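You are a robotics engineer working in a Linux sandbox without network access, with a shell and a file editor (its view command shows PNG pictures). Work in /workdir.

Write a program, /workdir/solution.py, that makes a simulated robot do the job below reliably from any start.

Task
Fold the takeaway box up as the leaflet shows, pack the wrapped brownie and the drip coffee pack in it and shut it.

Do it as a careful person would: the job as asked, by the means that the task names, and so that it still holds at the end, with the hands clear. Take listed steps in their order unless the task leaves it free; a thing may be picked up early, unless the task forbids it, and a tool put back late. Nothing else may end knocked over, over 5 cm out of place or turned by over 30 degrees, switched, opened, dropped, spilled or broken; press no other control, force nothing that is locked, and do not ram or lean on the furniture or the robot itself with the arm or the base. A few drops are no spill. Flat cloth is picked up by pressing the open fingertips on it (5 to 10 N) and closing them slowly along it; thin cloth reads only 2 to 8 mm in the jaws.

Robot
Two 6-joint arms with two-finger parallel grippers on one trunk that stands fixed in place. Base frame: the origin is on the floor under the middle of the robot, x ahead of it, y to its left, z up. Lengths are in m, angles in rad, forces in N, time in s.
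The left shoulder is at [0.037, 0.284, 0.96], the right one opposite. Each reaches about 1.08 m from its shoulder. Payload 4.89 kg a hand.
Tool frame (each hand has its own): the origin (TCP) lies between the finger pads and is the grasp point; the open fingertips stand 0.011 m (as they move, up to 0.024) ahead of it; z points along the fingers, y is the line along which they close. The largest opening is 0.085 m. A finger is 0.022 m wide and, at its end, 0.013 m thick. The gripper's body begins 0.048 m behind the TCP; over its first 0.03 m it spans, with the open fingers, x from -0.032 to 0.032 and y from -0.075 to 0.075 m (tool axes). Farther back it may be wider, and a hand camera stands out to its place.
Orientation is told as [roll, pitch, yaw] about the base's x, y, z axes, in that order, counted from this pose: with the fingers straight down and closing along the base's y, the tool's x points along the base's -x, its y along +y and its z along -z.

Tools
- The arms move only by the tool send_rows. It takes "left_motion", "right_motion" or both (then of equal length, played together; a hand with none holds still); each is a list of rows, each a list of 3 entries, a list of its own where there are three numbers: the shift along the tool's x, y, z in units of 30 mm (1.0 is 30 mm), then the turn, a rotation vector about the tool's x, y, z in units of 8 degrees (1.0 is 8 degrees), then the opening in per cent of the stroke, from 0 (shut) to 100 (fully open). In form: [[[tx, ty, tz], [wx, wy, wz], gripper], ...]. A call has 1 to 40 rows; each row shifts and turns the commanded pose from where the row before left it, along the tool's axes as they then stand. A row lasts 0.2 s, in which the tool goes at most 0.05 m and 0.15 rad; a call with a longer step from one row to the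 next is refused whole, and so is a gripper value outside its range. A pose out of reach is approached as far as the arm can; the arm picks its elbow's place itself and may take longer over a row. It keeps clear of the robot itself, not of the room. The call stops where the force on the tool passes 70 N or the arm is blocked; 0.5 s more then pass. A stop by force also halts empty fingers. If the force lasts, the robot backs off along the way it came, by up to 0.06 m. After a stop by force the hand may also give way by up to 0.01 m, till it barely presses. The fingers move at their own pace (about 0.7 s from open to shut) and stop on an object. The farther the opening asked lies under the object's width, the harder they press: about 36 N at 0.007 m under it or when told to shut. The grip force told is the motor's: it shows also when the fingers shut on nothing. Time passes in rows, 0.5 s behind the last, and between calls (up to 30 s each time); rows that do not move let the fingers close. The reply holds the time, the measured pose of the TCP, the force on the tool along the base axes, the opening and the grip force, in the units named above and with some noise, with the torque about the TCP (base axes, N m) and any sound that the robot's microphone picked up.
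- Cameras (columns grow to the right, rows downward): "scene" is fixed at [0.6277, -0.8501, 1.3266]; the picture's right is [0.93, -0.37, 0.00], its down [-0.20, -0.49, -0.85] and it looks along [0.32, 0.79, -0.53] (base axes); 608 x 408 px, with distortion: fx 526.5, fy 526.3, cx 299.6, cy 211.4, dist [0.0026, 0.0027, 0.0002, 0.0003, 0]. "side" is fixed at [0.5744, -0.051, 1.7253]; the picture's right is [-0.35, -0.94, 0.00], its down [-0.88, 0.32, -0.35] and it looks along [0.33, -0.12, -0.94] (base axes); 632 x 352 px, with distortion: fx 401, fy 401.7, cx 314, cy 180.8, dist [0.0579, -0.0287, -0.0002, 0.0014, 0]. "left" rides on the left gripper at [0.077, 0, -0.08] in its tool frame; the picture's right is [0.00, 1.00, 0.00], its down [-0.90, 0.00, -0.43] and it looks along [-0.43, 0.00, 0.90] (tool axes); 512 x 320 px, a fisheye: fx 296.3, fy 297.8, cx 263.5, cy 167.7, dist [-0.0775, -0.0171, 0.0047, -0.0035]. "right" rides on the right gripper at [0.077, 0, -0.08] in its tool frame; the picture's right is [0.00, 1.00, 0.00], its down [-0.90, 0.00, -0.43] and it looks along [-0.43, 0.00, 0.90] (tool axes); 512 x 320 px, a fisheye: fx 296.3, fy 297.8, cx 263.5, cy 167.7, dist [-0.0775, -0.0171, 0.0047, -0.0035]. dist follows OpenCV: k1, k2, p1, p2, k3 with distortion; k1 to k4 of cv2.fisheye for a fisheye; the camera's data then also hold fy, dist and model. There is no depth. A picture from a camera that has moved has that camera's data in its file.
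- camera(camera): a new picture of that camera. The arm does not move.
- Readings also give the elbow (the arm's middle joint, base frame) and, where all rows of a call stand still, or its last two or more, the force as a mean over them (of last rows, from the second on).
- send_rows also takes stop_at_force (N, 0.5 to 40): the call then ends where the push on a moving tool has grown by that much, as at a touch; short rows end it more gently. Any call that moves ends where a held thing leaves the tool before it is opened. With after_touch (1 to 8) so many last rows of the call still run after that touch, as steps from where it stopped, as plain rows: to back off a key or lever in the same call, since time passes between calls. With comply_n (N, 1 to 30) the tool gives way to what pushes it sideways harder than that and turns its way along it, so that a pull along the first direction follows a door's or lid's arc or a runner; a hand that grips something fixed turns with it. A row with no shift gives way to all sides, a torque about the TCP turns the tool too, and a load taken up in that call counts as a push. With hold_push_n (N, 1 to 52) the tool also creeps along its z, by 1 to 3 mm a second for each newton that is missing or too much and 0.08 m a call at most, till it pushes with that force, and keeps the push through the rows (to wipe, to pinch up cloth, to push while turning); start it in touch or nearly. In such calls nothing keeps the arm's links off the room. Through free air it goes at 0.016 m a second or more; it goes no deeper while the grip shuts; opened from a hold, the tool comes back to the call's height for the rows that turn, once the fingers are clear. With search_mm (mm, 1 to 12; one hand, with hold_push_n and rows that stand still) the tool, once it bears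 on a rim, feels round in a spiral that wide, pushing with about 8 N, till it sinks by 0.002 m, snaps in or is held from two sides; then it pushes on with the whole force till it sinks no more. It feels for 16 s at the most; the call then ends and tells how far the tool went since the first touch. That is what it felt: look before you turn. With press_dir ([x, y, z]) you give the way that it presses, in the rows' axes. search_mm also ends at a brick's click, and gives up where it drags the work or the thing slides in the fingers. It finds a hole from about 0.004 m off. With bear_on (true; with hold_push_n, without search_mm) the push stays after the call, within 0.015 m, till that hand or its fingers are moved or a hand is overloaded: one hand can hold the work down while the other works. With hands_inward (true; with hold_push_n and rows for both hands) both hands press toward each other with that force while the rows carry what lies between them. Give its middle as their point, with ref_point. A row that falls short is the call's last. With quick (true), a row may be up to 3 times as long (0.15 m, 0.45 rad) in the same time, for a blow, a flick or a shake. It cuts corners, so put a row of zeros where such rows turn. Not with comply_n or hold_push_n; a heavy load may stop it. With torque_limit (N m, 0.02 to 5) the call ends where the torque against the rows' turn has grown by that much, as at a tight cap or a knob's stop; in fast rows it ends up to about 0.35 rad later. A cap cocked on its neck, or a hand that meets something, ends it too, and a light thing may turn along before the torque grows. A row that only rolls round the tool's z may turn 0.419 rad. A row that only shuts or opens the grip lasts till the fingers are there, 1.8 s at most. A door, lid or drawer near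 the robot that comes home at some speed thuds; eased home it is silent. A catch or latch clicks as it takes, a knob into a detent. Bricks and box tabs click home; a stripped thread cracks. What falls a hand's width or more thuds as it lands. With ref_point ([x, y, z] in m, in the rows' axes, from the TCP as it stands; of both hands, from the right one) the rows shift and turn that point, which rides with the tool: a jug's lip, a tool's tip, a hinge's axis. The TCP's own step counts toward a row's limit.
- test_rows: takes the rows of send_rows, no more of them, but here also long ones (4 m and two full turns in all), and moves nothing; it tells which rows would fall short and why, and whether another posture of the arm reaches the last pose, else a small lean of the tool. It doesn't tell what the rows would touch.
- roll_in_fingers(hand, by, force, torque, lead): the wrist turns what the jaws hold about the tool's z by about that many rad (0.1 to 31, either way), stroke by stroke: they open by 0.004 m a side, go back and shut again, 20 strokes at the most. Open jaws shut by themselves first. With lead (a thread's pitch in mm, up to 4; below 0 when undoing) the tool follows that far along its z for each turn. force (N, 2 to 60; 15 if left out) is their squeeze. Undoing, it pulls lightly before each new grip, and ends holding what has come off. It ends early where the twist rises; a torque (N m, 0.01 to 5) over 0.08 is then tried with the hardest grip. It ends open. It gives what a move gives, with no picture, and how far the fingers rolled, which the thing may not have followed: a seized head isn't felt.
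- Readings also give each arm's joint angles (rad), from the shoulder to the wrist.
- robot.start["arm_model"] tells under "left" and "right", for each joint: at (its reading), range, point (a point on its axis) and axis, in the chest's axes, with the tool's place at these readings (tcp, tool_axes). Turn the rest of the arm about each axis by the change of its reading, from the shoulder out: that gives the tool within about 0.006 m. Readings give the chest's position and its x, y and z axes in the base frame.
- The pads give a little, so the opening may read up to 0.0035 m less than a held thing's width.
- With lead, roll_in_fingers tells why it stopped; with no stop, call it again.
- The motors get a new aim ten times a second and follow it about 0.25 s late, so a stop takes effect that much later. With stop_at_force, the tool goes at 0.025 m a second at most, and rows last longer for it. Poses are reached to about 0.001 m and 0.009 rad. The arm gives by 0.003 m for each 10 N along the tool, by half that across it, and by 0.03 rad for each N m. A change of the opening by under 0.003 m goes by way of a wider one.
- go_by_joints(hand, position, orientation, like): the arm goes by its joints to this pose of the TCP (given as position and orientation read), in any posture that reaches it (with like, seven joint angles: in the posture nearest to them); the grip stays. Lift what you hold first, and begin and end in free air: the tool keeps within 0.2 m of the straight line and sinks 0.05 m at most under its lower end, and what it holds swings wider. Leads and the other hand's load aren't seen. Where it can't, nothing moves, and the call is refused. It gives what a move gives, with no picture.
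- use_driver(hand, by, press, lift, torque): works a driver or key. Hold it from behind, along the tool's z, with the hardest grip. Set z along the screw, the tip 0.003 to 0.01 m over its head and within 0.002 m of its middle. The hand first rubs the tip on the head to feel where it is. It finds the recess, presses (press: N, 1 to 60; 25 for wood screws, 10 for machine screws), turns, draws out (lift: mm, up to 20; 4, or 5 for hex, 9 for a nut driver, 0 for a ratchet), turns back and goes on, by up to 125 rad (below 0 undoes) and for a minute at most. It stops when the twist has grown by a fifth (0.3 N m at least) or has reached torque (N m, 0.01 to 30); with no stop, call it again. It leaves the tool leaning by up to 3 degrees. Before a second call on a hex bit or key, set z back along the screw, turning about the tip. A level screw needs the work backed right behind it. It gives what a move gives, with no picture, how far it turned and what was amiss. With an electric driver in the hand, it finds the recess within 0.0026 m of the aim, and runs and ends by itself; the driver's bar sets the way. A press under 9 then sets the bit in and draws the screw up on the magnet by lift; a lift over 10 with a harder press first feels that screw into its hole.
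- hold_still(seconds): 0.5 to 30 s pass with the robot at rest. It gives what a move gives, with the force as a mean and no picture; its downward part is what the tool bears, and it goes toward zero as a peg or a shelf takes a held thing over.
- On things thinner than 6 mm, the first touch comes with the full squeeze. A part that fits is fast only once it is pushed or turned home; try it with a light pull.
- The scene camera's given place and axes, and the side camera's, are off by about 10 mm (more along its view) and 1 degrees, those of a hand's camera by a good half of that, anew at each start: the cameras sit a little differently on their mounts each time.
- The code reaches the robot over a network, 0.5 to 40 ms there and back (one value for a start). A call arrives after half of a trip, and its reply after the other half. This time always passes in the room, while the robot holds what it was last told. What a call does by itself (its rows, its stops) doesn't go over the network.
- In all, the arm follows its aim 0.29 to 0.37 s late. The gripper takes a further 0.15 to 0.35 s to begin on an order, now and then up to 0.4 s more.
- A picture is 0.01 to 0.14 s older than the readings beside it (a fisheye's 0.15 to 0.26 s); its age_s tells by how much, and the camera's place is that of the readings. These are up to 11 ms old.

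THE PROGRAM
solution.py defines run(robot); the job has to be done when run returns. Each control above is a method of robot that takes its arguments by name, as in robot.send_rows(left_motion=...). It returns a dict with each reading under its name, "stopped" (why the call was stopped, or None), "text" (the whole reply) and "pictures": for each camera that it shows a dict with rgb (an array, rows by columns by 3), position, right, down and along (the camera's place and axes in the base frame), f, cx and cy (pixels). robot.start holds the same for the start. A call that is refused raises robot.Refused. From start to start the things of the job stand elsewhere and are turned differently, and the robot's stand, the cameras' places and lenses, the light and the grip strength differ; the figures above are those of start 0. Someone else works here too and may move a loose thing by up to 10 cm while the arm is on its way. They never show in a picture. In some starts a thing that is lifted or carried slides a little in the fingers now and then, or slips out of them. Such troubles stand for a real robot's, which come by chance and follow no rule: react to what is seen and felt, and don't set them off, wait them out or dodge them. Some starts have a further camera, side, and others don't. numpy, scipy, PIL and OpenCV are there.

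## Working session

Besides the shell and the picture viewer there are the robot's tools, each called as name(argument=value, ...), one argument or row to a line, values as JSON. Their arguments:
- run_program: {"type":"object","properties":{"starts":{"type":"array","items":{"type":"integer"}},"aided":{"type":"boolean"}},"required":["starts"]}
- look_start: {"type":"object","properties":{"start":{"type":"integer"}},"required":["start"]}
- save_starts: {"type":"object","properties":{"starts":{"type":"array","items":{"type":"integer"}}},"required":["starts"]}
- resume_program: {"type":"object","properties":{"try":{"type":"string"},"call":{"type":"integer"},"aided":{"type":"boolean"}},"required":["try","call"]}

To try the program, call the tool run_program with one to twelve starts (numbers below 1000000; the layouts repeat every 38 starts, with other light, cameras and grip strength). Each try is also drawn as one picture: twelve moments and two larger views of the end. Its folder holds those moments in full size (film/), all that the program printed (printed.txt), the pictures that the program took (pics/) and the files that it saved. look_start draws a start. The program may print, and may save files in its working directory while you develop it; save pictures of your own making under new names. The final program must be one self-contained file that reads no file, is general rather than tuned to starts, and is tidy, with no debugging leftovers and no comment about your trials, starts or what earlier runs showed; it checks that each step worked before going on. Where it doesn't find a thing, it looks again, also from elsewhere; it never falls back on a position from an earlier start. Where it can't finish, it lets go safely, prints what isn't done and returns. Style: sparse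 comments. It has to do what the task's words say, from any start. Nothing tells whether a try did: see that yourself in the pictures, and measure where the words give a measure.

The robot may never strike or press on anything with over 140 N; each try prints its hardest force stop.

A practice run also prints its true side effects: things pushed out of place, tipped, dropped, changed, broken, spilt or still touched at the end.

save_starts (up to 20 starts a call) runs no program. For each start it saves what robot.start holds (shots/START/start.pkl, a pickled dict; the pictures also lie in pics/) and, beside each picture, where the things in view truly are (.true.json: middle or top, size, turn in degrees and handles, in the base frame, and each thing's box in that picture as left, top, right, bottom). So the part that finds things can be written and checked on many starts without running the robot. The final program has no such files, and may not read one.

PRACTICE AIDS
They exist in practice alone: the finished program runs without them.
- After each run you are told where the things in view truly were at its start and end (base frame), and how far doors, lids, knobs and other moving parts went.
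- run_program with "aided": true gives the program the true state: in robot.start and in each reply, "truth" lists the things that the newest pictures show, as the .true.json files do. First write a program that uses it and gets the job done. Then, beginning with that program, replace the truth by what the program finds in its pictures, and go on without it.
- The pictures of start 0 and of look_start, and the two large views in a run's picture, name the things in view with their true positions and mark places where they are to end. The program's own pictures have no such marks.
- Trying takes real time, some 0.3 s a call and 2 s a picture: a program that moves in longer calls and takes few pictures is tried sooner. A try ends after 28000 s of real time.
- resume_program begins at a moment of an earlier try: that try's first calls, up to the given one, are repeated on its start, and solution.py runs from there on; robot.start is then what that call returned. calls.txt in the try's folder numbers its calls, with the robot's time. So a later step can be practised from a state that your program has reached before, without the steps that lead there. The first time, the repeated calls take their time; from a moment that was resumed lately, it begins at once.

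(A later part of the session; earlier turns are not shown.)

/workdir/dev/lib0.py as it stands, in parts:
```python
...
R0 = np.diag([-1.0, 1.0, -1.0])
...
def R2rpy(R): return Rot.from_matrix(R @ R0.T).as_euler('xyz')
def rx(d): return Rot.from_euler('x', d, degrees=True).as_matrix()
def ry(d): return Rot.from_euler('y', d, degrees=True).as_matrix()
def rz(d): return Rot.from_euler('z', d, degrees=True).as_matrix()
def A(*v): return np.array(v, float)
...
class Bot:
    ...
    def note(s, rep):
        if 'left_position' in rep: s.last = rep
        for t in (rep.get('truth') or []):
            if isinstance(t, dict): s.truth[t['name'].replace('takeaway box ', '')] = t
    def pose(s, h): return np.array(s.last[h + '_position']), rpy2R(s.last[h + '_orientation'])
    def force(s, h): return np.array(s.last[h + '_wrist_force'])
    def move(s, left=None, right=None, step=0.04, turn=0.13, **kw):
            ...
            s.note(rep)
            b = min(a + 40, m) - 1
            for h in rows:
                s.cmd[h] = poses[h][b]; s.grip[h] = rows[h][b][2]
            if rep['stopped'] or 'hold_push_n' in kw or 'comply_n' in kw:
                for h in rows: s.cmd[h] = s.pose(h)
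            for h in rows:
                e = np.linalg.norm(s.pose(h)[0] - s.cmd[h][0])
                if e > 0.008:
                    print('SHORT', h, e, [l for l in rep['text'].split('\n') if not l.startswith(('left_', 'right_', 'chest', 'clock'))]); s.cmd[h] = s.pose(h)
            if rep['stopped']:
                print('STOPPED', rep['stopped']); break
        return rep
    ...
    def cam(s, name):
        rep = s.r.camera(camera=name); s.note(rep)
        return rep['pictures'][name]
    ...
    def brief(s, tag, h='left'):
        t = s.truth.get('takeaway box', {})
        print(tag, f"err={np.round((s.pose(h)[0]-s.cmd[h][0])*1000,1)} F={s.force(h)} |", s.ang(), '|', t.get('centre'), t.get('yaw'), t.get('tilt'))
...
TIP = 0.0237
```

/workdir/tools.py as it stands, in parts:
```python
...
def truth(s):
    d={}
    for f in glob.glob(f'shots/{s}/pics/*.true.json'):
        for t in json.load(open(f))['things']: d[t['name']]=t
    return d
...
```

```bash
cd /workdir; head -13 runs/$(ls runs | tail -1)/printed.txt
```

```text
SHORT right 0.008624704959774538 ["right joints allow a turn about the tool's z of: [2.793, -3.142]"]
[-5.2 -1.  14.8]
down err=[0.  0.  1.2] F=[0.2 0.1 0.1] |  | [0.75, -0.04, 0.749] -90.0 0
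in -0.101 err=[-0.5 -0.1  0.7] F=[-1.9 -0.3  0.6] |  | [0.75, -0.04, 0.749] -90.0 0
in -0.099 err=[-1.4 -0.5  0.5] F=[-5.5  0.9  1.8] |  | [0.751, -0.04, 0.749] -90.0 0
in -0.098 err=[-2.3 -0.5  0.5] F=[-5.5  0.2  2.4] |  | [0.752, -0.04, 0.749] -90.0 0
arc 5 err=[-1.3 -0.4 -0.7] F=[-5.3 -0.1 -0.3] | front wall=3 | [0.752, -0.04, 0.75] -90.0 0
arc 10 err=[-1.1 -0.1  0.3] F=[-4.8 -0.5 -0.7] | front wall=6 back wall=1 | [0.752, -0.04, 0.75] -90.0 1
arc 20 err=[-2.1 -0.1 -0.2] F=[-6.4 -0.2 -1.5] | front wall=9 back wall=3 | [0.753, -0.04, 0.752] -90.0 3
arc 30 err=[-2.9  0.   0.2] F=[-10.8   0.9  -0.5] | front wall=15 back wall=4 | [0.753, -0.04, 0.753] -90.0 4
arc 45 err=[ 0.1 -0.2  0. ] F=[-0.5  0.3  0. ] | front wall=10 | [0.753, -0.04, 0.749] -90.0 0
arc 60 err=[-0.6  0.7  1. ] F=[-0.3 -0.2 -0.4] | front wall=10 | [0.753, -0.04, 0.749] -90.0 0
slide err=[1.2 0.8 1. ] F=[-0.2  0.9 -0.9] | front wall=10 | [0.753, -0.04, 0.749] -90.0 0
```

```bash
cd /workdir; sed -i 's/if e > 0.008:/if any("short by" in l for l in other(rep)):/' dev/lib0.py; cat > dev/e6.py <<'EOF'
def run(robot):
    b = Bot(robot)
    O = A(0.753,-0.04,0.748)
    Rr = rx(35)@R0
    def tcp(R, p, off): return O + p - R @ off
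    def L(u, z, R=R0, v=0.04): return (tcp(R, A(u,v,z), A(-0.011,0,TIP)), R, 0)
    def P(a, r, R):
        t = np.radians(a)
        return L(-0.044-r*np.cos(t)-0.0015*np.sin(t),0.0015-0.0015*np.cos(t)+r*np.sin(t), R)
    hold = tcp(Rr, A(-0.02,-0.06,0.003), A(0,-0.00635,TIP))
    b.move(right=[(b.cmd['right'][0]+A(0,0,0.03),None),(hold+A(0,0,0.02),Rr),(hold+A(0,0,0.004),Rr)], left=[L(-0.115,0.05),L(-0.115,0.03, ry(-15)@R0)])
    b.move(right=[(hold-A(0,0,0.008),Rr,0)]*2, step=0.004); print(b.force('right'))
    R=ry(-15)@R0
    b.move(left=[L(-0.112,0.007,R)]*2+[L(-0.102,0.007,R)],step=0.005); b.brief('in')
    b.cam('side')
    def Rn(a): return ry(-np.clip(15+a*0.5,0,50))@R0
    b.move(left=[L(-0.097,0.010,R), P(20,0.052,Rn(20)), P(30,0.05,Rn(30))],step=0.004); b.brief('30')
    cur=30
    for top in (45,60,90,110,130,150,165):
        b.move(left=[P(a,0.048,Rn(a)) for a in np.arange(cur,top+1,5)]+[(None,None)]*4, step=0.01); b.brief(f'top {top}')
        cur=max(top-60,20)
        b.move(left=[P(a,0.048,Rn(a)) for a in np.arange(top,cur-1,-5)]+[(None,None)]*4, step=0.01); b.brief(f'back {cur}')
        if top in (90,165): robot.hold_still(seconds=30); b.brief('30 s')
    b.cam('side')
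EOF
cat dev/lib0.py dev/e6.py > solution.py; cat runs/007_start2/calls.txt | head -16
```

```text
1 2.9 s send_rows
2 3.9 s send_rows
3 5.5 s send_rows
4 6.5 s send_rows
5 7.5 s send_rows
6 8.5 s send_rows
7 9.6 s send_rows
8 10.8 s send_rows
9 12.0 s send_rows
10 13.4 s send_rows
11 14.8 s send_rows
12 16.4 s send_rows
13 18.0 s send_rows
14 19.5 s send_rows
15 20.9 s send_rows
16 22.3 s send_rows
```

resume_program(
  try="007_start2",
  call=12,
  aided=true,
)

```text
start 2: the program ran to its end; ended at 140 s after 22 calls; force stops 0; side effects: takeaway box is still touched; picture: runs/008_start2/film.png
truly, at the start (base frame, m): takeaway box middle [0.75, -0.04, 0.749], turned -90.0 degrees; wrapped brownie middle [0.855, 0.251, 0.756], turned 109.0 degrees; takeaway box inside top [0.754, -0.04, 0.751], turned -90.0 degrees; drip coffee pack middle [0.904, -0.25, 0.756], turned -167.0 degrees; takeaway box left inner wall middle [0.75, 0.141, 0.749], turned to -0.0 degrees (shut 90.0, open 0.0); takeaway box left wall top middle [0.75, 0.11, 0.749], turned to -0.0 degrees (shut 90.0, open 0.0); takeaway box left front ear middle [0.679, 0.064, 0.749], turned to -0.0 degrees (shut 90.0, open 0.0); takeaway box right inner wall middle [0.75, -0.221, 0.749], turned to -0.0 degrees (shut 90.0, open 0.0); takeaway box left outer wall middle [0.75, 0.078, 0.749], turned to 0.0 degrees (shut 90.0, open 0.0); takeaway box right front ear middle [0.679, -0.144, 0.749], turned to -0.0 degrees (shut 90.0, open 0.0); takeaway box right wall top middle [0.75, -0.19, 0.749], turned to -0.0 degrees (shut 90.0, open 0.0); takeaway box right outer wall middle [0.75, -0.158, 0.749], turned to 0.0 degrees (shut 90.0, open 0.0); takeaway box left back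 ear middle [0.821, 0.064, 0.749], turned to 0.0 degrees (shut 90.0, open 0.0); takeaway box right back ear middle [0.821, -0.144, 0.749], turned to 0.0 degrees (shut 90.0, open 0.0); takeaway box front wall middle [0.677, -0.04, 0.749], turned to 0.0 degrees (shut 90.0, open 0.0); takeaway box left lid wing middle [0.894, 0.058, 0.749], turned to 0.0 degrees (shut 90.0, open 0.0)
truly, at the end (base frame, m): takeaway box middle [0.756, -0.043, 0.749], turned -91.0 degrees; wrapped brownie middle [0.855, 0.251, 0.756], turned 109.0 degrees; takeaway box inside top [0.76, -0.043, 0.751], turned -91.0 degrees; drip coffee pack middle [0.904, -0.25, 0.756], turned -167.0 degrees; takeaway box right outer wall middle [0.753, -0.16, 0.75], turned to 0.3 degrees (shut 90.0, open 0.0); takeaway box front wall middle [0.684, -0.041, 0.754], turned to 9.0 degrees (shut 90.0, open 0.0); takeaway box right front ear middle [0.682, -0.145, 0.754], turned to -0.0 degrees (shut 90.0, open 0.0); takeaway box left front ear middle [0.688, 0.063, 0.754], turned to 0.0 degrees (shut 90.0, open 0.0); takeaway box right wall top middle [0.752, -0.192, 0.75], turned to -0.0 degrees (shut 90.0, open 0.0); takeaway box right back ear middle [0.825, -0.148, 0.749], turned to 0.0 degrees (shut 90.0, open 0.0); takeaway box left outer wall middle [0.759, 0.075, 0.75], turned to 0.5 degrees (shut 90.0, open 0.0); takeaway box back wall middle [0.829, -0.044, 0.75], turned to 0.0 degrees (shut 90.0, open 0.0); takeaway box right inner wall middle [0.751, -0.224, 0.75], turned to -0.0 degrees (shut 90.0, open 0.0); box board middle [0.835, -0.04, 0.744], turned -90.0 degrees; takeaway box left wall top middle [0.76, 0.107, 0.75], turned to -0.0 degrees (shut 90.0, open 0.0); takeaway box left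 back ear middle [0.83, 0.059, 0.75], turned to 0.0 degrees (shut 90.0, open 0.0)
truly, parts that move: takeaway box left inner wall turns from 90 (shut) to 0 (open) degrees: -0 at the start, -0 to -0 on the way, -0 at the end; takeaway box left wall top turns from 90 (shut) to 0 (open) degrees: -0 at the start, -0 to -0 on the way, -0 at the end; takeaway box left front ear turns from 90 (shut) to 0 (open) degrees: -0 at the start, -0 to -0 on the way, 0 at the end; takeaway box right inner wall turns from 90 (shut) to 0 (open) degrees: -0 at the start, -0 to -0 on the way, -0 at the end; takeaway box left outer wall turns from 90 (shut) to 0 (open) degrees: 0 at the start, 0 to 0.6 on the way, 0.5 at the end; takeaway box right front ear turns from 90 (shut) to 0 (open) degrees: -0 at the start, -0 to -0 on the way, -0 at the end; takeaway box right wall top turns from 90 (shut) to 0 (open) degrees: -0 at the start, -0 to -0 on the way, -0 at the end; takeaway box right outer wall turns from 90 (shut) to 0 (open) degrees: 0 at the start, 0 to 0.4 on the way, 0.3 at the end
[-4.3  5.8 31.8]
in err=[-0.7  1.5  1.1] F=[-1.  -0.3 -0.2] | front wall=8 | [0.754, -0.041, 0.749] -90.0 0
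30 err=[1.4 1.1 0.8] F=[-0.5 -0.2 -0.5] | front wall=11 | [0.756, -0.042, 0.749] -91.0 0
top 45 err=[ 1.  -0.3  0. ] F=[-0.5  0.7 -0.3] | front wall=11 | [0.756, -0.042, 0.749] -91.0 0
back 20 err=[ 0.6  0.9 -0. ] F=[ 0.2  0.1 -0.1] | front wall=10 | [0.756, -0.042, 0.749] -91.0 0
top 60 err=[ 0.5 -0.9 -0.3] F=[-0.7  0.   0.1] | front wall=10 | [0.756, -0.042, 0.749] -91.0 0
back 20 err=[ 0.2  0.4 -0.1] F=[ 1.  -0.2  0.5] | front wall=9 | [0.756, -0.042, 0.749] -91.0 0
top 90 err=[ 0.7 -0.7 -1.4] F=[0.  1.  0.5] | front wall=9 | [0.756, -0.042, 0.749] -91.0 0
back 30 err=[-0.4  0.5 -0.4] F=[-0.3  0.1  0.8] | front wall=9 | [0.756, -0.042, 0.749] -91.0 0
30 s err=[-0.4  0.5 -0.4] F=[-0.3  0.1  0.8] | front wall=9 | [0.756, -0.042, 0.749] -91.0 0
top 110 err=[ 0.2  0.1 -0.2] F=[-0.5 -1.1 -0.2] | front wall=9 | [0.756, -0.043, 0.749] -91.0 0
back 50 err=[ 0.2 -0.5 -0.7] F=[-0.3  0.6  0.7] | front wall=9 | [0.756, -0.043, 0.749] -91.0 0
top 130 err=[ 1.1 -1.2 -0.2] F=[-1.6  1.  -0.2] | front wall=9 | [0.756, -0.043, 0.749] -91.0 0
back 70 err=[ 1.4  0.1 -1.6] F=[0.4 0.3 1.1] | front wall=9 | [0.756, -0.043, 0.749] -91.0 0
top 150 err=[0.3 0.8 0.2] F=[-0.8 -0.5  1. ] | front wall=9 | [0.756, -0.043, 0.749] -91.0 0
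back 90 err=[ 0.5 -0.8 -0.7] F=[-0.2 -0.4 -0.5] | front wall=9 | [0.756, -0.043, 0.749] -91.0 0
top 165 err=[-1.  -1.1  4. ] F=[-2.2 -0.1  9.2] | front wall=9 | [0.756, -0.043, 0.749] -91.0 0
back 105 err=[ 1.2 -0.1  0.6] F=[ 1.  -0.8  0.3] | front wall=9 | [0.756, -0.043, 0.749] -91.0 0
30 s err=[ 1.2 -0.1  0.6] F=[ 1.  -0.8  0.3] | front wall=9 | [0.756, -0.043, 0.749] -91.0 0
```

```bash
cd /workdir; python3 - <<'EOF'
s=open('dev/e6.py').read()
s=s.replace("""L(-0.115,0.03, ry(-15)@R0)])""","L(-0.115,0.03)])")
s=s.replace("""    R=ry(-15)@R0
    b.move(left=[L(-0.112,0.007,R)]*2+[L(-0.102,0.007,R)],step=0.005); b.brief('in')
    b.cam('side')
""","""    b.move(left=[L(-0.112,0.0005)]*2+[L(-0.102,0.0005)]*2,step=0.005); b.brief('in')
    def Q(a, r, al, up):
        t = np.radians(a); R = ry(-al)@R0
        return (tcp(R, A(-0.044-r*np.cos(t)-0.0015*np.sin(t),0.04,0.0015-0.0015*np.cos(t)+r*np.sin(t)), A(-0.011,0,TIP-up)), R, 0)
    for a,r,al in ((9,0.0565,0),(12,0.0565,6),(16,0.0565,14),(20,0.0565,22),(25,0.0565,28),(30,0.0565,30)):
        b.move(left=[Q(a,r,al,0.007)]*2,step=0.005); b.brief(f'q {a}')
""")
s=s.replace("""    b.move(left=[L(-0.097,0.010,R), P(20,0.052,Rn(20)), P(30,0.05,Rn(30))],step=0.004); b.brief('30')
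""","""    b.move(left=[P(32,0.05,Rn(30))],step=0.004); b.brief('30')
    if b.truth['front wall']['now']<25: return
""")
open('dev/e6.py','w').write(s)
EOF
cat dev/lib0.py dev/e6.py > solution.py
```

```text
(no output)
```

resume_program(
  try="007_start2",
  call=12,
  aided=true,
)

```text
start 2: the program ran to its end; ended at 146 s after 27 calls; force stops 0; side effects: takeaway box is still touched; takeaway box front is still touched; picture: runs/009_start2/film.png
truly, at the start (base frame, m): takeaway box middle [0.75, -0.04, 0.749], turned -90.0 degrees; wrapped brownie middle [0.855, 0.251, 0.756], turned 109.0 degrees; takeaway box inside top [0.754, -0.04, 0.751], turned -90.0 degrees; drip coffee pack middle [0.904, -0.25, 0.756], turned -167.0 degrees; takeaway box left inner wall middle [0.75, 0.141, 0.749], turned to -0.0 degrees (shut 90.0, open 0.0); takeaway box left wall top middle [0.75, 0.11, 0.749], turned to -0.0 degrees (shut 90.0, open 0.0); takeaway box left front ear middle [0.679, 0.064, 0.749], turned to -0.0 degrees (shut 90.0, open 0.0); takeaway box right inner wall middle [0.75, -0.221, 0.749], turned to -0.0 degrees (shut 90.0, open 0.0); takeaway box left outer wall middle [0.75, 0.078, 0.749], turned to 0.0 degrees (shut 90.0, open 0.0); takeaway box right front ear middle [0.679, -0.144, 0.749], turned to -0.0 degrees (shut 90.0, open 0.0); takeaway box right wall top middle [0.75, -0.19, 0.749], turned to -0.0 degrees (shut 90.0, open 0.0); takeaway box right outer wall middle [0.75, -0.158, 0.749], turned to 0.0 degrees (shut 90.0, open 0.0); takeaway box left back ear middle [0.821, 0.064, 0.749], turned to 0.0 degrees (shut 90.0, open 0.0); takeaway box right back ear middle [0.821, -0.144, 0.749], turned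 to 0.0 degrees (shut 90.0, open 0.0); takeaway box front wall middle [0.677, -0.04, 0.749], turned to 0.0 degrees (shut 90.0, open 0.0); takeaway box left lid wing middle [0.894, 0.058, 0.749], turned to 0.0 degrees (shut 90.0, open 0.0)
truly, at the end (base frame, m): takeaway box middle [0.779, -0.056, 0.749], turned -112.0 degrees; wrapped brownie middle [0.855, 0.251, 0.756], turned 109.0 degrees; takeaway box inside top [0.783, -0.058, 0.751], turned -112.0 degrees; drip coffee pack middle [0.903, -0.254, 0.756], turned -164.0 degrees; takeaway box right front ear middle [0.686, -0.13, 0.773], turned to -0.0 degrees (shut 90.0, open 0.0); takeaway box front wall middle [0.725, -0.034, 0.774], turned to 60.8 degrees (shut 90.0, open 0.0); takeaway box right outer wall middle [0.734, -0.165, 0.75], turned to 0.2 degrees (shut 90.0, open 0.0); takeaway box right wall top middle [0.722, -0.195, 0.75], turned to -0.0 degrees (shut 90.0, open 0.0); takeaway box left front ear middle [0.766, 0.062, 0.773], turned to 0.0 degrees (shut 90.0, open 0.0); takeaway box right back ear middle [0.805, -0.179, 0.75], turned to 0.1 degrees (shut 90.0, open 0.0); takeaway box back wall middle [0.847, -0.084, 0.75], turned to 0.0 degrees (shut 90.0, open 0.0); takeaway box right inner wall middle [0.71, -0.224, 0.75], turned to -0.0 degrees (shut 90.0, open 0.0); box board middle [0.835, -0.04, 0.744], turned -90.0 degrees; takeaway box left outer wall middle [0.824, 0.053, 0.75], turned to 0.3 degrees (shut 90.0, open 0.0); takeaway box right lid wing middle [0.875, -0.201, 0.75], turned to 0.0 degrees (shut 90.0, open 0.0); takeaway box left wall top middle [0.836, 0.082, 0.75], turned to -0.0 degrees (shut 90.0, open 0.0)
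truly, parts that move: takeaway box left inner wall turns from 90 (shut) to 0 (open) degrees: -0 at the start, -0 to -0 on the way, -0 at the end; takeaway box left wall top turns from 90 (shut) to 0 (open) degrees: -0 at the start, -0 to -0 on the way, -0 at the end; takeaway box left front ear turns from 90 (shut) to 0 (open) degrees: -0 at the start, -0 to -0 on the way, 0 at the end; takeaway box right inner wall turns from 90 (shut) to 0 (open) degrees: -0 at the start, -0 to -0 on the way, -0 at the end; takeaway box left outer wall turns from 90 (shut) to 0 (open) degrees: 0 at the start, 0 to 0.5 on the way, 0.3 at the end; takeaway box right front ear turns from 90 (shut) to 0 (open) degrees: -0 at the start, -0 to -0 on the way, -0 at the end; takeaway box right wall top turns from 90 (shut) to 0 (open) degrees: -0 at the start, -0 to -0 on the way, -0 at the end; takeaway box right outer wall turns from 90 (shut) to 0 (open) degrees: 0 at the start, 0 to 0.4 on the way, 0.2 at the end
[-3.7  6.1 31.6]
in err=[-0.2 -0.3  0.2] F=[-0.1  0.3  0.6] | front wall=8 | [0.753, -0.04, 0.749] -90.0 0
q 9 err=[-0.7 -0.6  0.2] F=[-3.4  0.5 -0.4] | front wall=9 | [0.754, -0.041, 0.749] -90.0 0
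q 12 err=[-0.4 -0.7  0.5] F=[-2.3 -1.2  0. ] | front wall=11 | [0.754, -0.041, 0.749] -90.0 0
q 16 err=[-0.5 -0.6  1.2] F=[-4.   1.2  0.1] | front wall=15 | [0.754, -0.041, 0.749] -90.0 0
q 20 err=[0.3 0.  1.4] F=[-2.1  0.9 -0.4] | front wall=19 | [0.755, -0.041, 0.749] -91.0 0
q 25 err=[-0.8 -0.1 -0.1] F=[-3.1 -0.2 -1.7] | front wall=22 | [0.755, -0.041, 0.749] -91.0 0
q 30 err=[-1.   0.1 -0.4] F=[-3.5  1.4 -2.2] | front wall=27 | [0.755, -0.041, 0.749] -91.0 0
30 err=[-0.9  0.1 -0.4] F=[-4.6  0.1 -1.1] | front wall=32 | [0.755, -0.041, 0.749] -91.0 0
top 45 err=[-0.8  0.7  0.2] F=[-3.7 -1.2 -1.2] | front wall=43 | [0.756, -0.042, 0.749] -91.0 0
back 20 err=[-0.5  0.4  1.8] F=[-2.3  1.  -0.4] | front wall=26 | [0.756, -0.042, 0.749] -91.0 0
top 60 err=[-0.3 -0.5  0.5] F=[-2.8 -1.3 -3.4] | front wall=56 | [0.756, -0.042, 0.749] -91.0 0
back 20 err=[ 1.4 -0.6 -0.4] F=[ 0.4 -0.4  0.7] | front wall=27 | [0.756, -0.042, 0.749] -91.0 0
top 90 err=[-0.6 -1.   0.2] F=[-3.5 -0.4 -1.4] | front wall=84 | [0.756, -0.042, 0.749] -91.0 0
back 30 err=[ 0.6 -0.1 -0.5] F=[0.3 0.  0.3] | front wall=43 | [0.756, -0.042, 0.749] -91.0 0
30 s err=[ 0.6 -0.1 -0.5] F=[0.3 0.  0.3] | front wall=43 | [0.756, -0.042, 0.749] -91.0 0
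top 110 err=[-2.2 -0.7  1.6] F=[-8.  -2.2  3.5] | front wall=93 | [0.761, -0.044, 0.749] -95.0 0
back 50 err=[1.5 0.1 1.1] F=[ 0.2 -0.6 -0.1] | front wall=50 | [0.761, -0.044, 0.749] -95.0 0
top 130 err=[-1.4  0.6  2.9] F=[-8.7 -0.6  4.7] | front wall=95 | [0.77, -0.049, 0.749] -102.0 0
back 70 err=[ 0.1 -0.5  0.2] F=[0.2 0.4 0.3] | front wall=53 | [0.77, -0.049, 0.749] -102.0 0
top 150 err=[-0.8 -0.3  1.6] F=[-7.   0.4  5.3] | front wall=96 | [0.777, -0.054, 0.749] -109.0 0
back 90 err=[ 1.  -1.1 -0.7] F=[ 0.1 -0.2 -1. ] | front wall=55 | [0.777, -0.054, 0.749] -109.0 0
top 165 err=[ 0.2 -0.4  3.5] F=[-10.5   2.    7.4] | front wall=96 | [0.78, -0.057, 0.749] -112.0 0
back 105 err=[ 1.1 -1.  -0.3] F=[ 0.2  0.5 -0.8] | front wall=60 | [0.78, -0.057, 0.749] -112.0 0
30 s err=[ 1.1 -1.  -0.3] F=[ 0.2  0.5 -0.8] | front wall=60 | [0.78, -0.057, 0.749] -112.0 0
```

```bash
cd /workdir; sed -n 1,30p runs/009_start2/calls.txt | tr '\n' ';'; cat > dev/e7.py <<'EOF'
def run(robot):
    b = Bot(robot)
    O = A(0.756,-0.042,0.748)
    def tcp(R, p, off): return O + p - R @ off
    def L(u, z, R=R0, v=0.025): return (tcp(R, A(u,v,z), A(-0.011,0,TIP)), R, 0)
    def P(a, r, R):
        t = np.radians(a)
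        return L(-0.044-r*np.cos(t)-0.0015*np.sin(t),0.0015-0.0015*np.cos(t)+r*np.sin(t), R)
    def Rn(a): return ry(-np.clip(15+a*0.5,0,50))@R0
    b.brief('start')
    cur=30
    for wait in (0,0,0,30,0,90,0,0):
        top=97
        b.move(left=[P(a,0.048,Rn(a)) for a in np.linspace(cur,top,6)]+[(None,None)]*4, step=0.02); b.brief(f'top')
        for i in range(wait//10):
            r=robot.hold_still(seconds=10); b.note(r); b.brief('   held')
        cur=40
        b.move(left=[P(a,0.048,Rn(a)) for a in np.linspace(top,cur,6)]+[(None,None)]*4, step=0.02); b.brief(f'back after {wait}')
    b.cam('side'); b.cam('scene')
EOF
cat dev/lib0.py dev/e7.py > solution.py
```

```text
1 2.9 s send_rows;2 3.9 s send_rows;3 5.5 s send_rows;4 6.5 s send_rows;5 7.5 s send_rows;6 8.5 s send_rows;7 9.6 s send_rows;8 10.8 s send_rows;9 12.0 s send_rows;10 13.4 s send_rows;11 14.8 s send_rows;12 16.4 s send_rows;13 18.0 s send_rows;14 19.4 s send_rows;15 22.1 s send_rows;16 23.1 s send_rows;17 24.1 s send_rows;18 25.3 s send_rows;19 26.5 s send_rows;20 27.5 s send_rows;21 28.5 s send_rows;22 29.6 s send_rows;23 31.8 s send_rows;24 34.4 s send_rows;25 37.6 s send_rows;26 41.7 s send_rows;27 46.1 s send_rows;28 50.1 s send_rows;29 80.6 s hold_still;30 85.5 s send_rows;
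```

resume_program(
  try="009_start2",
  call=28,
  aided=true,
)

```text
start 2: the program ran to its end; ended at 218 s after 30 calls; force stops 0; side effects: takeaway box is still touched; picture: runs/010_start2/film.png
truly, at the start (base frame, m): takeaway box middle [0.75, -0.04, 0.749], turned -90.0 degrees; wrapped brownie middle [0.855, 0.251, 0.756], turned 109.0 degrees; takeaway box inside top [0.754, -0.04, 0.751], turned -90.0 degrees; drip coffee pack middle [0.904, -0.25, 0.756], turned -167.0 degrees; takeaway box left inner wall middle [0.75, 0.141, 0.749], turned to -0.0 degrees (shut 90.0, open 0.0); takeaway box left wall top middle [0.75, 0.11, 0.749], turned to -0.0 degrees (shut 90.0, open 0.0); takeaway box left front ear middle [0.679, 0.064, 0.749], turned to -0.0 degrees (shut 90.0, open 0.0); takeaway box right inner wall middle [0.75, -0.221, 0.749], turned to -0.0 degrees (shut 90.0, open 0.0); takeaway box left outer wall middle [0.75, 0.078, 0.749], turned to 0.0 degrees (shut 90.0, open 0.0); takeaway box right front ear middle [0.679, -0.144, 0.749], turned to -0.0 degrees (shut 90.0, open 0.0); takeaway box right wall top middle [0.75, -0.19, 0.749], turned to -0.0 degrees (shut 90.0, open 0.0); takeaway box right outer wall middle [0.75, -0.158, 0.749], turned to 0.0 degrees (shut 90.0, open 0.0); takeaway box left back ear middle [0.821, 0.064, 0.749], turned to 0.0 degrees (shut 90.0, open 0.0); takeaway box right back ear middle [0.821, -0.144, 0.749], turned to 0.0 degrees (shut 90.0, open 0.0); takeaway box front wall middle [0.677, -0.04, 0.749], turned to 0.0 degrees (shut 90.0, open 0.0); takeaway box left lid wing middle [0.894, 0.058, 0.749], turned to 0.0 degrees (shut 90.0, open 0.0)
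truly, at the end (base frame, m): takeaway box middle [0.76, -0.044, 0.749], turned -94.0 degrees; wrapped brownie middle [0.856, 0.251, 0.756], turned 109.0 degrees; takeaway box inside top [0.764, -0.044, 0.751], turned -94.0 degrees; drip coffee pack middle [0.904, -0.25, 0.756], turned -167.0 degrees; takeaway box right front ear middle [0.692, -0.143, 0.771], turned to -0.0 degrees (shut 90.0, open 0.0); takeaway box front wall middle [0.699, -0.039, 0.773], turned to 53.6 degrees (shut 90.0, open 0.0); takeaway box right outer wall middle [0.751, -0.161, 0.75], turned to 0.3 degrees (shut 90.0, open 0.0); takeaway box right wall top middle [0.749, -0.193, 0.75], turned to -0.0 degrees (shut 90.0, open 0.0); takeaway box left front ear middle [0.707, 0.064, 0.771], turned to 0.0 degrees (shut 90.0, open 0.0); takeaway box right back ear middle [0.823, -0.153, 0.749], turned to 0.1 degrees (shut 90.0, open 0.0); takeaway box back wall middle [0.833, -0.049, 0.75], turned to -0.0 degrees (shut 90.0, open 0.0); takeaway box right inner wall middle [0.747, -0.225, 0.75], turned to -0.0 degrees (shut 90.0, open 0.0); box board middle [0.835, -0.04, 0.744], turned -90.0 degrees; takeaway box left outer wall middle [0.768, 0.073, 0.75], turned to 0.1 degrees (shut 90.0, open 0.0); takeaway box right lid wing middle [0.896, -0.152, 0.749], turned to 0.0 degrees (shut 90.0, open 0.0); takeaway box left wall top middle [0.771, 0.106, 0.75], turned to -0.0 degrees (shut 90.0, open 0.0)
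truly, parts that move: takeaway box left inner wall turns from 90 (shut) to 0 (open) degrees: -0 at the start, -0 to -0 on the way, -0 at the end; takeaway box left wall top turns from 90 (shut) to 0 (open) degrees: -0 at the start, -0 to -0 on the way, -0 at the end; takeaway box left front ear turns from 90 (shut) to 0 (open) degrees: -0 at the start, -0 to -0 on the way, 0 at the end; takeaway box right inner wall turns from 90 (shut) to 0 (open) degrees: -0 at the start, -0 to -0 on the way, -0 at the end; takeaway box left outer wall turns from 90 (shut) to 0 (open) degrees: 0 at the start, 0 to 0.5 on the way, 0.1 at the end; takeaway box right front ear turns from 90 (shut) to 0 (open) degrees: -0 at the start, -0 to -0 on the way, -0 at the end; takeaway box right wall top turns from 90 (shut) to 0 (open) degrees: -0 at the start, -0 to -0 on the way, -0 at the end; takeaway box right outer wall turns from 90 (shut) to 0 (open) degrees: 0 at the start, 0 to 0.4 on the way, 0.3 at the end
rr=[-0.8 -0.6  1.1] F=[-7.4  0.9  1.3] | front wall=93 | [0.758, -0.043, 0.749] -92.0 0
back after 0 err=[-1.2  0.   1.2] F=[-0.2 -0.7 -0.6] | front wall=51 | [0.758, -0.043, 0.749] -92.0 0
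top err=[-0.6  0.6  0.5] F=[-5.7 -1.7  0. ] | front wall=92 | [0.758, -0.043, 0.749] -92.0 0
back after 0 err=[ 0.1  0.8 -0.8] F=[0.5 0.5 0. ] | front wall=52 | [0.758, -0.043, 0.749] -92.0 0
top err=[-0.4  1.6  1.4] F=[-5.7 -0.2  1.2] | front wall=93 | [0.758, -0.043, 0.749] -93.0 0
   held err=[-0.   1.7  1.4] F=[-4.1 -0.5  2. ] | front wall=93 | [0.758, -0.043, 0.749] -93.0 0
   held err=[0.3 1.6 1. ] F=[-4.6 -0.2  1.3] | front wall=92 | [0.759, -0.043, 0.749] -93.0 0
   held err=[0.4 1.6 1. ] F=[-3.6 -0.4  2.1] | front wall=92 | [0.759, -0.043, 0.749] -93.0 0
back after 30 err=[-0.6  0.2  0.9] F=[ 0.2  0.4 -0.3] | front wall=54 | [0.759, -0.043, 0.749] -93.0 0
top err=[ 0.5  0.2 -0.4] F=[-3.4 -1.9  0. ] | front wall=92 | [0.759, -0.043, 0.749] -93.0 0
back after 0 err=[ 0.5 -0.1  0.1] F=[-0.2  1.1 -0.6] | front wall=54 | [0.759, -0.043, 0.749] -93.0 0
top err=[ 0.3 -0.1 -0.3] F=[-4.2  0.5  0.1] | front wall=92 | [0.759, -0.043, 0.749] -93.0 0
   held err=[ 0.5 -0.2 -0.3] F=[-2.9  0.4 -0.4] | front wall=92 | [0.759, -0.043, 0.749] -93.0 0
   held err=[ 0.6 -0.2 -0.3] F=[-3.3  0.3 -1.3] | front wall=92 | [0.759, -0.043, 0.749] -93.0 0
   held err=[ 0.5 -0.2 -0.2] F=[-2.4  0.2 -0.8] | front wall=92 | [0.759, -0.044, 0.749] -94.0 0
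   held err=[ 0.5 -0.3 -0.2] F=[-1.6  0.1  0.7] | front wall=92 | [0.759, -0.044, 0.749] -94.0 0
   held err=[ 0.5 -0.3 -0.2] F=[-1.8  0.6 -0.3] | front wall=92 | [0.759, -0.044, 0.749] -94.0 0
   held err=[ 0.5 -0.3 -0.2] F=[-1.9  0.8 -0.4] | front wall=92 | [0.759, -0.044, 0.749] -94.0 0
   held err=[ 0.5 -0.3 -0.2] F=[-2.4  1.2 -0.2] | front wall=91 | [0.76, -0.044, 0.749] -94.0 0
   held err=[ 0.5 -0.3 -0.2] F=[-2.3  0.3  0.9] | front wall=91 | [0.76, -0.044, 0.749] -94.0 0
   held err=[ 0.5 -0.3 -0.2] F=[-1.7  0.2  0.3] | front wall=91 | [0.76, -0.044, 0.749] -94.0 0
back after 90 err=[0.2 1.  1.1] F=[ 0.4 -0.2  0. ] | front wall=54 | [0.76, -0.044, 0.749] -94.0 0
top err=[1.9 0.3 1.3] F=[-3.1 -0.2  0.1] | front wall=92 | [0.76, -0.044, 0.749] -94.0 0
back after 0 err=[-0.2  1.4  0.4] F=[ 0.9 -0.2  1.1] | front wall=54 | [0.76, -0.044, 0.749] -94.0 0
top err=[-0.5 -1.3  0.7] F=[-1.7  0.1  2.2] | front wall=90 | [0.76, -0.044, 0.749] -94.0 0
back after 0 err=[ 1.1 -0.4  0.5] F=[0.3 0.2 0.1] | front wall=54 | [0.76, -0.044, 0.749] -94.0 0
```

```bash
cd /workdir; cat > dev/e8.py <<'EOF'
def run(robot):
    b = Bot(robot)
    O = A(0.756,-0.042,0.748)
    def tcp(R, p, off): return O + p - R @ off
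    def L(u, z, R=R0, v=0.03): return (tcp(R, A(u,v,z), A(-0.011,0,TIP)), R, 0)
    def P(a, r, R):
        t = np.radians(a)
        return L(-0.044-r*np.cos(t)-0.0015*np.sin(t),0.0015-0.0015*np.cos(t)+r*np.sin(t), R)
    def Rn(a): return ry(-np.clip(15+a*0.4,0,60))@R0
    Rr = ry(15)@rx(35)@R0
    hold = tcp(Rr, A(0.03,-0.02,0.003), A(-0.011,-0.00635,TIP))
    b.move(right=[(b.cmd['right'][0]+A(0,0,0.02),None),(hold+A(0,0,0.02),Rr),(hold+A(0,0,0.004),Rr)])
    b.move(right=[(hold-A(0,0,0.008),Rr,0)]*2, step=0.004); print(b.force('right'))
    b.brief('start')
    cur=30
    for top in (100,110,120,130,140,150,160):
        b.move(left=[P(a,0.048,Rn(a)) for a in np.linspace(cur,top,6)]+[(None,None)]*4, step=0.02); b.brief(f'top')
        cur=top-60
        b.move(left=[P(a,0.048,Rn(a)) for a in np.linspace(top,cur,6)]+[(None,None)]*4, step=0.02); b.brief(f'back')
EOF
cat dev/lib0.py dev/e8.py > solution.py
```

```text
(no output)
```

resume_program(
  try="009_start2",
  call=28,
  aided=true,
)

```text
start 2: the program ran to its end; ended at 90 s after 16 calls; force stops 0; side effects: takeaway box is still touched; takeaway box front is still touched; box board is still touched; picture: runs/011_start2/film.png
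truly, at the start (base frame, m): takeaway box middle [0.75, -0.04, 0.749], turned -90.0 degrees; wrapped brownie middle [0.855, 0.251, 0.756], turned 109.0 degrees; takeaway box inside top [0.754, -0.04, 0.751], turned -90.0 degrees; drip coffee pack middle [0.904, -0.25, 0.756], turned -167.0 degrees; takeaway box left inner wall middle [0.75, 0.141, 0.749], turned to -0.0 degrees (shut 90.0, open 0.0); takeaway box left wall top middle [0.75, 0.11, 0.749], turned to -0.0 degrees (shut 90.0, open 0.0); takeaway box left front ear middle [0.679, 0.064, 0.749], turned to -0.0 degrees (shut 90.0, open 0.0); takeaway box right inner wall middle [0.75, -0.221, 0.749], turned to -0.0 degrees (shut 90.0, open 0.0); takeaway box left outer wall middle [0.75, 0.078, 0.749], turned to 0.0 degrees (shut 90.0, open 0.0); takeaway box right front ear middle [0.679, -0.144, 0.749], turned to -0.0 degrees (shut 90.0, open 0.0); takeaway box right wall top middle [0.75, -0.19, 0.749], turned to -0.0 degrees (shut 90.0, open 0.0); takeaway box right outer wall middle [0.75, -0.158, 0.749], turned to 0.0 degrees (shut 90.0, open 0.0); takeaway box left back ear middle [0.821, 0.064, 0.749], turned to 0.0 degrees (shut 90.0, open 0.0); takeaway box right back ear middle [0.821, -0.144, 0.749], turned to 0.0 degrees (shut 90.0, open 0.0); takeaway box front wall middle [0.677, -0.04, 0.749], turned to 0.0 degrees (shut 90.0, open 0.0); takeaway box left lid wing middle [0.894, 0.058, 0.749], turned to 0.0 degrees (shut 90.0, open 0.0)
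truly, at the end (base frame, m): takeaway box middle [0.759, -0.04, 0.749], turned -92.0 degrees; wrapped brownie middle [0.856, 0.251, 0.756], turned 109.0 degrees; takeaway box inside top [0.763, -0.04, 0.751], turned -92.0 degrees; drip coffee pack middle [0.905, -0.25, 0.756], turned -167.0 degrees; takeaway box front wall middle [0.718, -0.039, 0.778], turned to 96.0 degrees (shut 90.0, open 0.0); takeaway box back wall middle [0.832, -0.043, 0.749], turned to 0.1 degrees (shut 90.0, open 0.0); box board middle [0.836, -0.04, 0.744], turned -90.0 degrees; takeaway box left front ear middle [0.712, 0.063, 0.778], turned to -29.2 degrees (shut 90.0, open 0.0); takeaway box right back ear middle [0.826, -0.147, 0.749], turned to 0.1 degrees (shut 90.0, open 0.0); takeaway box right outer wall middle [0.755, -0.158, 0.75], turned to 0.2 degrees (shut 90.0, open 0.0); takeaway box right front ear middle [0.705, -0.14, 0.778], turned to -29.2 degrees (shut 90.0, open 0.0); takeaway box right wall top middle [0.754, -0.19, 0.75], turned to -0.0 degrees (shut 90.0, open 0.0); takeaway box left outer wall middle [0.763, 0.077, 0.75], turned to 0.2 degrees (shut 90.0, open 0.0); takeaway box lid middle [0.903, -0.045, 0.75], turned to -0.0 degrees (shut 90.0, open 0.0); takeaway box right lid wing middle [0.899, -0.143, 0.75], turned to 0.0 degrees (shut 90.0, open 0.0); takeaway box left back ear middle [0.834, 0.061, 0.75], turned to 0.1 degrees (shut 90.0, open 0.0)
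truly, parts that move: takeaway box left inner wall turns from 90 (shut) to 0 (open) degrees: -0 at the start, -0 to -0 on the way, -0 at the end; takeaway box left wall top turns from 90 (shut) to 0 (open) degrees: -0 at the start, -0 to -0 on the way, -0 at the end; takeaway box left front ear turns from 90 (shut) to 0 (open) degrees: -0 at the start, -59.9 to -0 on the way, -29.2 at the end; takeaway box right inner wall turns from 90 (shut) to 0 (open) degrees: -0 at the start, -0 to -0 on the way, -0 at the end; takeaway box left outer wall turns from 90 (shut) to 0 (open) degrees: 0 at the start, 0 to 0.3 on the way, 0.2 at the end; takeaway box right front ear turns from 90 (shut) to 0 (open) degrees: -0 at the start, -59.9 to -0 on the way, -29.2 at the end; takeaway box right wall top turns from 90 (shut) to 0 (open) degrees: -0 at the start, -0 to -0 on the way, -0 at the end; takeaway box right outer wall turns from 90 (shut) to 0 (open) degrees: 0 at the start, 0 to 0.3 on the way, 0.2 at the end
[-13.   -5.9  45.8]
start err=[-0.2 -0.3  0. ] F=[-0.1  0.3 -0.1] | front wall=43 | [0.756, -0.041, 0.749] -91.0 0
top err=[ 0.6 -1.1  1.2] F=[-3.2  0.   0.6] | front wall=100 | [0.756, -0.041, 0.749] -91.0 0
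back err=[-1.8 -0.9  1.4] F=[0.1 0.2 0.2] | front wall=51 | [0.756, -0.041, 0.749] -91.0 0
top err=[-0.9  1.   0.5] F=[-3.2 -0.7  0.2] | front wall=108 | [0.756, -0.041, 0.749] -91.0 0
back err=[-0.2  0.1 -0.3] F=[0.  0.3 0.4] | front wall=57 | [0.757, -0.041, 0.749] -91.0 0
top err=[-0.7  1.8  2. ] F=[-2.6 -1.1  1.2] | front wall=117 | [0.757, -0.041, 0.749] -92.0 0
back err=[-0.9 -0.1  1. ] F=[1.2 0.  0.5] | front wall=62 | [0.757, -0.041, 0.749] -92.0 0
top err=[-1.1  0.4  0.6] F=[-4.6  0.4  3.2] | front wall=133 | [0.757, -0.041, 0.749] -92.0 0
back err=[-0.4  0.1  0.2] F=[-0.3  0.   1.3] | front wall=70 | [0.757, -0.041, 0.749] -92.0 0
top err=[-4.1 -0.1  3.4] F=[-13.4   3.3   8.2] | right front ear=-11 front wall=140 left front ear=-11 | [0.758, -0.04, 0.749] -92.0 0
back err=[-0.9  1.7  1.7] F=[-0.6  0.5 -0.8] | front wall=76 | [0.758, -0.04, 0.749] -92.0 0
top err=[-5.  -0.2  9.2] F=[-17.6   3.6  15.7] | right front ear=-26 front wall=146 left front ear=-26 | [0.758, -0.04, 0.749] -92.0 0
back err=[-1.   1.3  0.5] F=[-0.5 -0.7  0.2] | right front ear=-10 front wall=85 left front ear=-10 | [0.759, -0.04, 0.749] -92.0 0
top err=[-6.7 -1.9 12.2] F=[-17.3   4.2  24.6] | right front ear=-60 front wall=156 left front ear=-60 | [0.759, -0.04, 0.749] -92.0 0
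back err=[ 0.2 -1.2  0.1] F=[-1.   0.5 -0.2] | right front ear=-29 front wall=96 left front ear=-29 | [0.759, -0.04, 0.749] -92.0 0
```

```bash
cd /workdir; cat > dev/e9.py <<'EOF'
def run(robot):
    b = Bot(robot)
    b.move(left=[(A(0.5,0.4,1.05),R0,100)], right=[(A(0.69,-0.30,0.9),R0,0)])
    def probe(R, g, z0, tag):
        b.move(right=[(A(0.69,-0.27,0.87),None,g),(None,R,g),(None,R,g),(None,R,g),(A(0.69,-0.27,z0),R,g),(None,None)])
        r=b.move(right=[(A(0.69,-0.27,0.752),R,g)], step=0.003, stop_at_force=3)
        F=b.force('right'); print(tag, g, 'o',b.last['right_opening'], 'h %.1f'%((b.pose('right')[0][2]-0.748)*1000), F, b.last['right_torque'], np.round(R2rpy(b.pose('right')[1])*57.3,1), r['stopped'] is not None)
    import builtins
    for g in (0,25,50,75,100): probe(R0,g,0.79,'down')
    for a in (20,35,45,55,65): probe(rx(a)@R0,0,0.82,f'rx{a}')
    for a in (20,35,45,55): probe(rx(a)@R0,50,0.82,f'rx{a}')
    for a in (20,45): probe(rx(a)@R0,100,0.83,f'rx{a}')
    for a in (30,50,60,70): probe(rx(a)@rz(90)@R0,0,0.83,f'camdown{a}')
    b.move(right=[(A(0.69,-0.27,0.9),R0,0)])
    for a in (50,60,70,80): probe(rx(a)@rz(-90)@R0,0,0.83,f'camup{a}')
    b.move(right=[(A(0.69,-0.27,0.9),None,0)])
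EOF
sed -i "s/print('STOPPED', rep\['stopped'\]); break/('stop_at_force' in kw or print('STOPPED', rep['stopped'])); break/" dev/lib0.py
cat dev/lib0.py dev/e9.py > solution.py
```

```text
(no output)
```

run_program(
  starts=[6],
  aided=true,
)

```text
start 6: the program ran to its end; ended at 169 s after 51 calls; force stops 0; side effects: none; picture: runs/012_start6/film.png
truly, at the start (base frame, m): takeaway box middle [0.75, 0.06, 0.749], turned -90.0 degrees; wrapped brownie middle [0.937, 0.242, 0.756], turned 83.0 degrees; takeaway box inside top [0.754, 0.06, 0.751], turned -90.0 degrees; drip coffee pack middle [0.937, -0.161, 0.756], turned 70.0 degrees; takeaway box left front ear middle [0.679, 0.164, 0.749], turned to -0.0 degrees (shut 90.0, open 0.0); takeaway box left inner wall middle [0.75, 0.241, 0.749], turned to -0.0 degrees (shut 90.0, open 0.0); takeaway box left wall top middle [0.75, 0.21, 0.749], turned to -0.0 degrees (shut 90.0, open 0.0); takeaway box left outer wall middle [0.75, 0.178, 0.749], turned to 0.0 degrees (shut 90.0, open 0.0); takeaway box right front ear middle [0.679, -0.044, 0.749], turned to -0.0 degrees (shut 90.0, open 0.0); takeaway box right inner wall middle [0.75, -0.121, 0.749], turned to -0.0 degrees (shut 90.0, open 0.0); takeaway box front wall middle [0.677, 0.06, 0.749], turned to 0.0 degrees (shut 90.0, open 0.0); takeaway box right wall top middle [0.75, -0.09, 0.749], turned to -0.0 degrees (shut 90.0, open 0.0); takeaway box right outer wall middle [0.75, -0.058, 0.749], turned to 0.0 degrees (shut 90.0, open 0.0); takeaway box left back ear middle [0.821, 0.164, 0.749], turned to 0.0 degrees (shut 90.0, open 0.0)
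truly, at the end (base frame, m): takeaway box middle [0.75, 0.06, 0.749], turned -90.0 degrees; wrapped brownie middle [0.937, 0.242, 0.756], turned 83.0 degrees; takeaway box inside top [0.754, 0.06, 0.751], turned -90.0 degrees; drip coffee pack middle [0.937, -0.161, 0.756], turned 70.0 degrees; takeaway box right inner wall middle [0.75, -0.121, 0.749], turned to -0.0 degrees (shut 90.0, open 0.0); takeaway box right wall top middle [0.75, -0.09, 0.749], turned to 0.0 degrees (shut 90.0, open 0.0); takeaway box right outer wall middle [0.75, -0.058, 0.749], turned to -0.0 degrees (shut 90.0, open 0.0); takeaway box right front ear middle [0.679, -0.044, 0.749], turned to 0.0 degrees (shut 90.0, open 0.0); takeaway box right back ear middle [0.821, -0.044, 0.749], turned to 0.0 degrees (shut 90.0, open 0.0); takeaway box right lid wing middle [0.894, -0.038, 0.749], turned to 0.0 degrees (shut 90.0, open 0.0); takeaway box front wall middle [0.677, 0.06, 0.749], turned to 0.0 degrees (shut 90.0, open 0.0); takeaway box back wall middle [0.823, 0.06, 0.749], turned to -0.0 degrees (shut 90.0, open 0.0); box board middle [0.835, 0.06, 0.744], turned -90.0 degrees; takeaway box lid middle [0.895, 0.06, 0.749], turned to 0.0 degrees (shut 90.0, open 0.0); takeaway box left front ear middle [0.679, 0.164, 0.749], turned to 0.0 degrees (shut 90.0, open 0.0); takeaway box left inner wall middle [0.75, 0.241, 0.749], turned to -0.0 degrees (shut 90.0, open 0.0)
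truly, parts that move: takeaway box left front ear turns from 90 (shut) to 0 (open) degrees: -0 at the start, -0 to -0 on the way, 0 at the end; takeaway box left inner wall turns from 90 (shut) to 0 (open) degrees: -0 at the start, -0 to -0 on the way, -0 at the end; takeaway box left wall top turns from 90 (shut) to 0 (open) degrees: -0 at the start, -0 to -0 on the way, -0 at the end; takeaway box left outer wall turns from 90 (shut) to 0 (open) degrees: 0 at the start, 0 to 0 on the way, 0 at the end; takeaway box right front ear turns from 90 (shut) to 0 (open) degrees: -0 at the start, -0 to -0 on the way, 0 at the end; takeaway box right inner wall turns from 90 (shut) to 0 (open) degrees: -0 at the start, -0 to -0 on the way, -0 at the end; takeaway box front wall turns from 90 (shut) to 0 (open) degrees: 0 at the start, 0 to 0 on the way, 0 at the end; takeaway box right wall top turns from 90 (shut) to 0 (open) degrees: -0 at the start, -0 to -0 on the way, 0 at the end
down 0 o 0.0001 h 23.9 [ 0.5 -1.1 -0.3] [0.02, -0.01, 0.02] [-0.1  0.   0. ] True
down 25 o 0.0206 h 24.0 [-0.2  0.1  0.5] [0.01, -0.01, -0.04] [-0.1  0.   0. ] True
down 50 o 0.0429 h 22.0 [-0.1  0.2  0.2] [-0.02, 0.01, -0.01] [0.1 0.1 0. ] True
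down 75 o 0.064 h 17.9 [-0.3  0.3  1. ] [-0.06, -0.01, 0.03] [ 0.1 -0.2  0. ] True
down 100 o 0.0852 h 10.9 [ 0.  -0.6  0.4] [-0.04, 0.02, 0.01] [0.  0.1 0. ] True
rx20 0 o 0.0 h 24.9 [0.2 0.5 0.6] [0.03, -0.01, -0.01] [20.   0.1  0. ] True
rx35 0 o 0.0 h 24.3 [0.2 0.2 1.5] [-0.01, 0.03, -0.04] [35.2 -0.1 -0.1] True
rx45 0 o 0.0 h 23.2 [-0.1 -0.1  1.1] [0.03, 0.02, 0.03] [44.8 -0.2  0.1] True
rx55 0 o 0.0 h 24.9 [-0.3  0.   0.3] [0.02, -0.01, -0.01] [54.9  0.1 -0. ] True
rx65 0 o 0.0 h 28.6 [-0.7  0.4  1.4] [0.0, -0.01, 0.01] [64.9  0.1 -0.2] True
rx20 50 o 0.0424 h 30.9 [-0.8  0.7  0.7] [0.0, 0.04, 0.02] [20.2 -0.   0.1] True
rx35 50 o 0.0424 h 35.5 [0.4 0.6 0.9] [0.02, 0.0, -0.01] [34.9 -0.1  0. ] True
rx45 50 o 0.0424 h 37.4 [0.1 0.7 0.7] [0.01, 0.0, 0.02] [45.  -0.1  0. ] True
rx55 50 o 0.0424 h 38.9 [0.1 0.6 0.8] [-0.02, 0.0, -0.01] [54.8  0.   0. ] True
rx20 100 o 0.0851 h 27.6 [0.8 0.1 0.9] [-0.02, 0.01, 0.0] [20.2 -0.   0.1] True
rx45 100 o 0.0851 h 44.5 [0.1 1.4 0.6] [-0.03, 0.01, 0.01] [44.7 -0.1 -0. ] True
camdown30 0 o 0.0001 h 26.2 [ 0.9 -0.6 -0.3] [0.0, -0.03, 0.0] [  0.3 -30.5  89.9] True
camdown50 0 o 0.0001 h 23.9 [0.5 0.5 0.5] [-0.03, -0.01, 0.01] [  0.  -49.9  89.9] True
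camdown60 0 o 0.0001 h 21.3 [-1.1  0.6  1.4] [0.0, 0.01, 0.01] [ -0.1 -59.9  90.2] True
camdown70 0 o 0.0001 h 18.4 [0.1 0.5 1.7] [0.04, -0.02, 0.02] [  0.4 -70.1  89.7] True
camup50 0 o 0.0001 h 23.7 [0.  0.9 0.7] [-0.01, -0.01, 0.01] [  0.2  50.  -90. ] True
camup60 0 o 0.0001 h 21.3 [0.9 0.5 0.2] [0.02, 0.01, -0.03] [ -0.1  60.1 -89.9] True
camup70 0 o 0.0001 h 18.6 [-0.9  0.2  1.5] [0.04, 0.03, 0.0] [  0.1  69.7 -90.2] True
camup80 0 o 0.0001 h 16.2 [-0.3  0.2  2.3] [-0.05, 0.05, -0.02] [ -0.1  80.1 -90.1] True
```

```bash
cd /workdir; cat > dev/e9.py <<'EOF'
def run(robot):
    b = Bot(robot)
    X,Y=0.75,0.03
    b.move(left=[(A(0.5,0.45,1.05),R0,100)], right=[(A(X,Y,0.9),R0,0)])
    def probe(R, g, z0, tag):
        b.move(right=[(A(X,Y,0.87),None,g),(None,R,g),(None,R,g),(None,R,g),(A(X,Y,z0),R,g),(None,None)])
        r=b.move(right=[(A(X,Y,0.752),R,g)], step=0.003, stop_at_force=3)
        h=(b.pose('right')[0][2]-0.751)*1000
        b.move(right=[(b.cmd['right'][0]-A(0,0,0.004),None)]+[(None,None)]*5)
        T=np.mean([robot.hold_still(seconds=0.5)['right_torque'] for i in range(4)],0)
        F=b.force('right')
        oy=(T[0]-h/1000*F[1])/F[2]
        print(tag, g, 'h %.1f'%h, F, 'tool', np.round(R.T@A(0,oy*1000,-h),0))
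    for a in (35,45,50,55,65,75): probe(rx(a)@R0,0,0.84,f'rx{a}')
    for a in (50,60): probe(rx(a)@R0,50,0.84,f'rx{a}')
    for a in (50,60): probe(rx(a)@R0,100,0.84,f'rx{a}')
    for a in (45,60,70): probe(rx(a)@rz(90)@R0,0,0.84,f'camdown{a}')
    b.move(right=[(A(X,Y,0.9),R0,0)])
    for a in (60,70,80): probe(rx(a)@rz(-90)@R0,0,0.84,f'camup{a}')
    b.move(right=[(A(X,Y,0.9),None,0)])
EOF
cat dev/lib0.py dev/e9.py > solution.py
```

```text
(no output)
```

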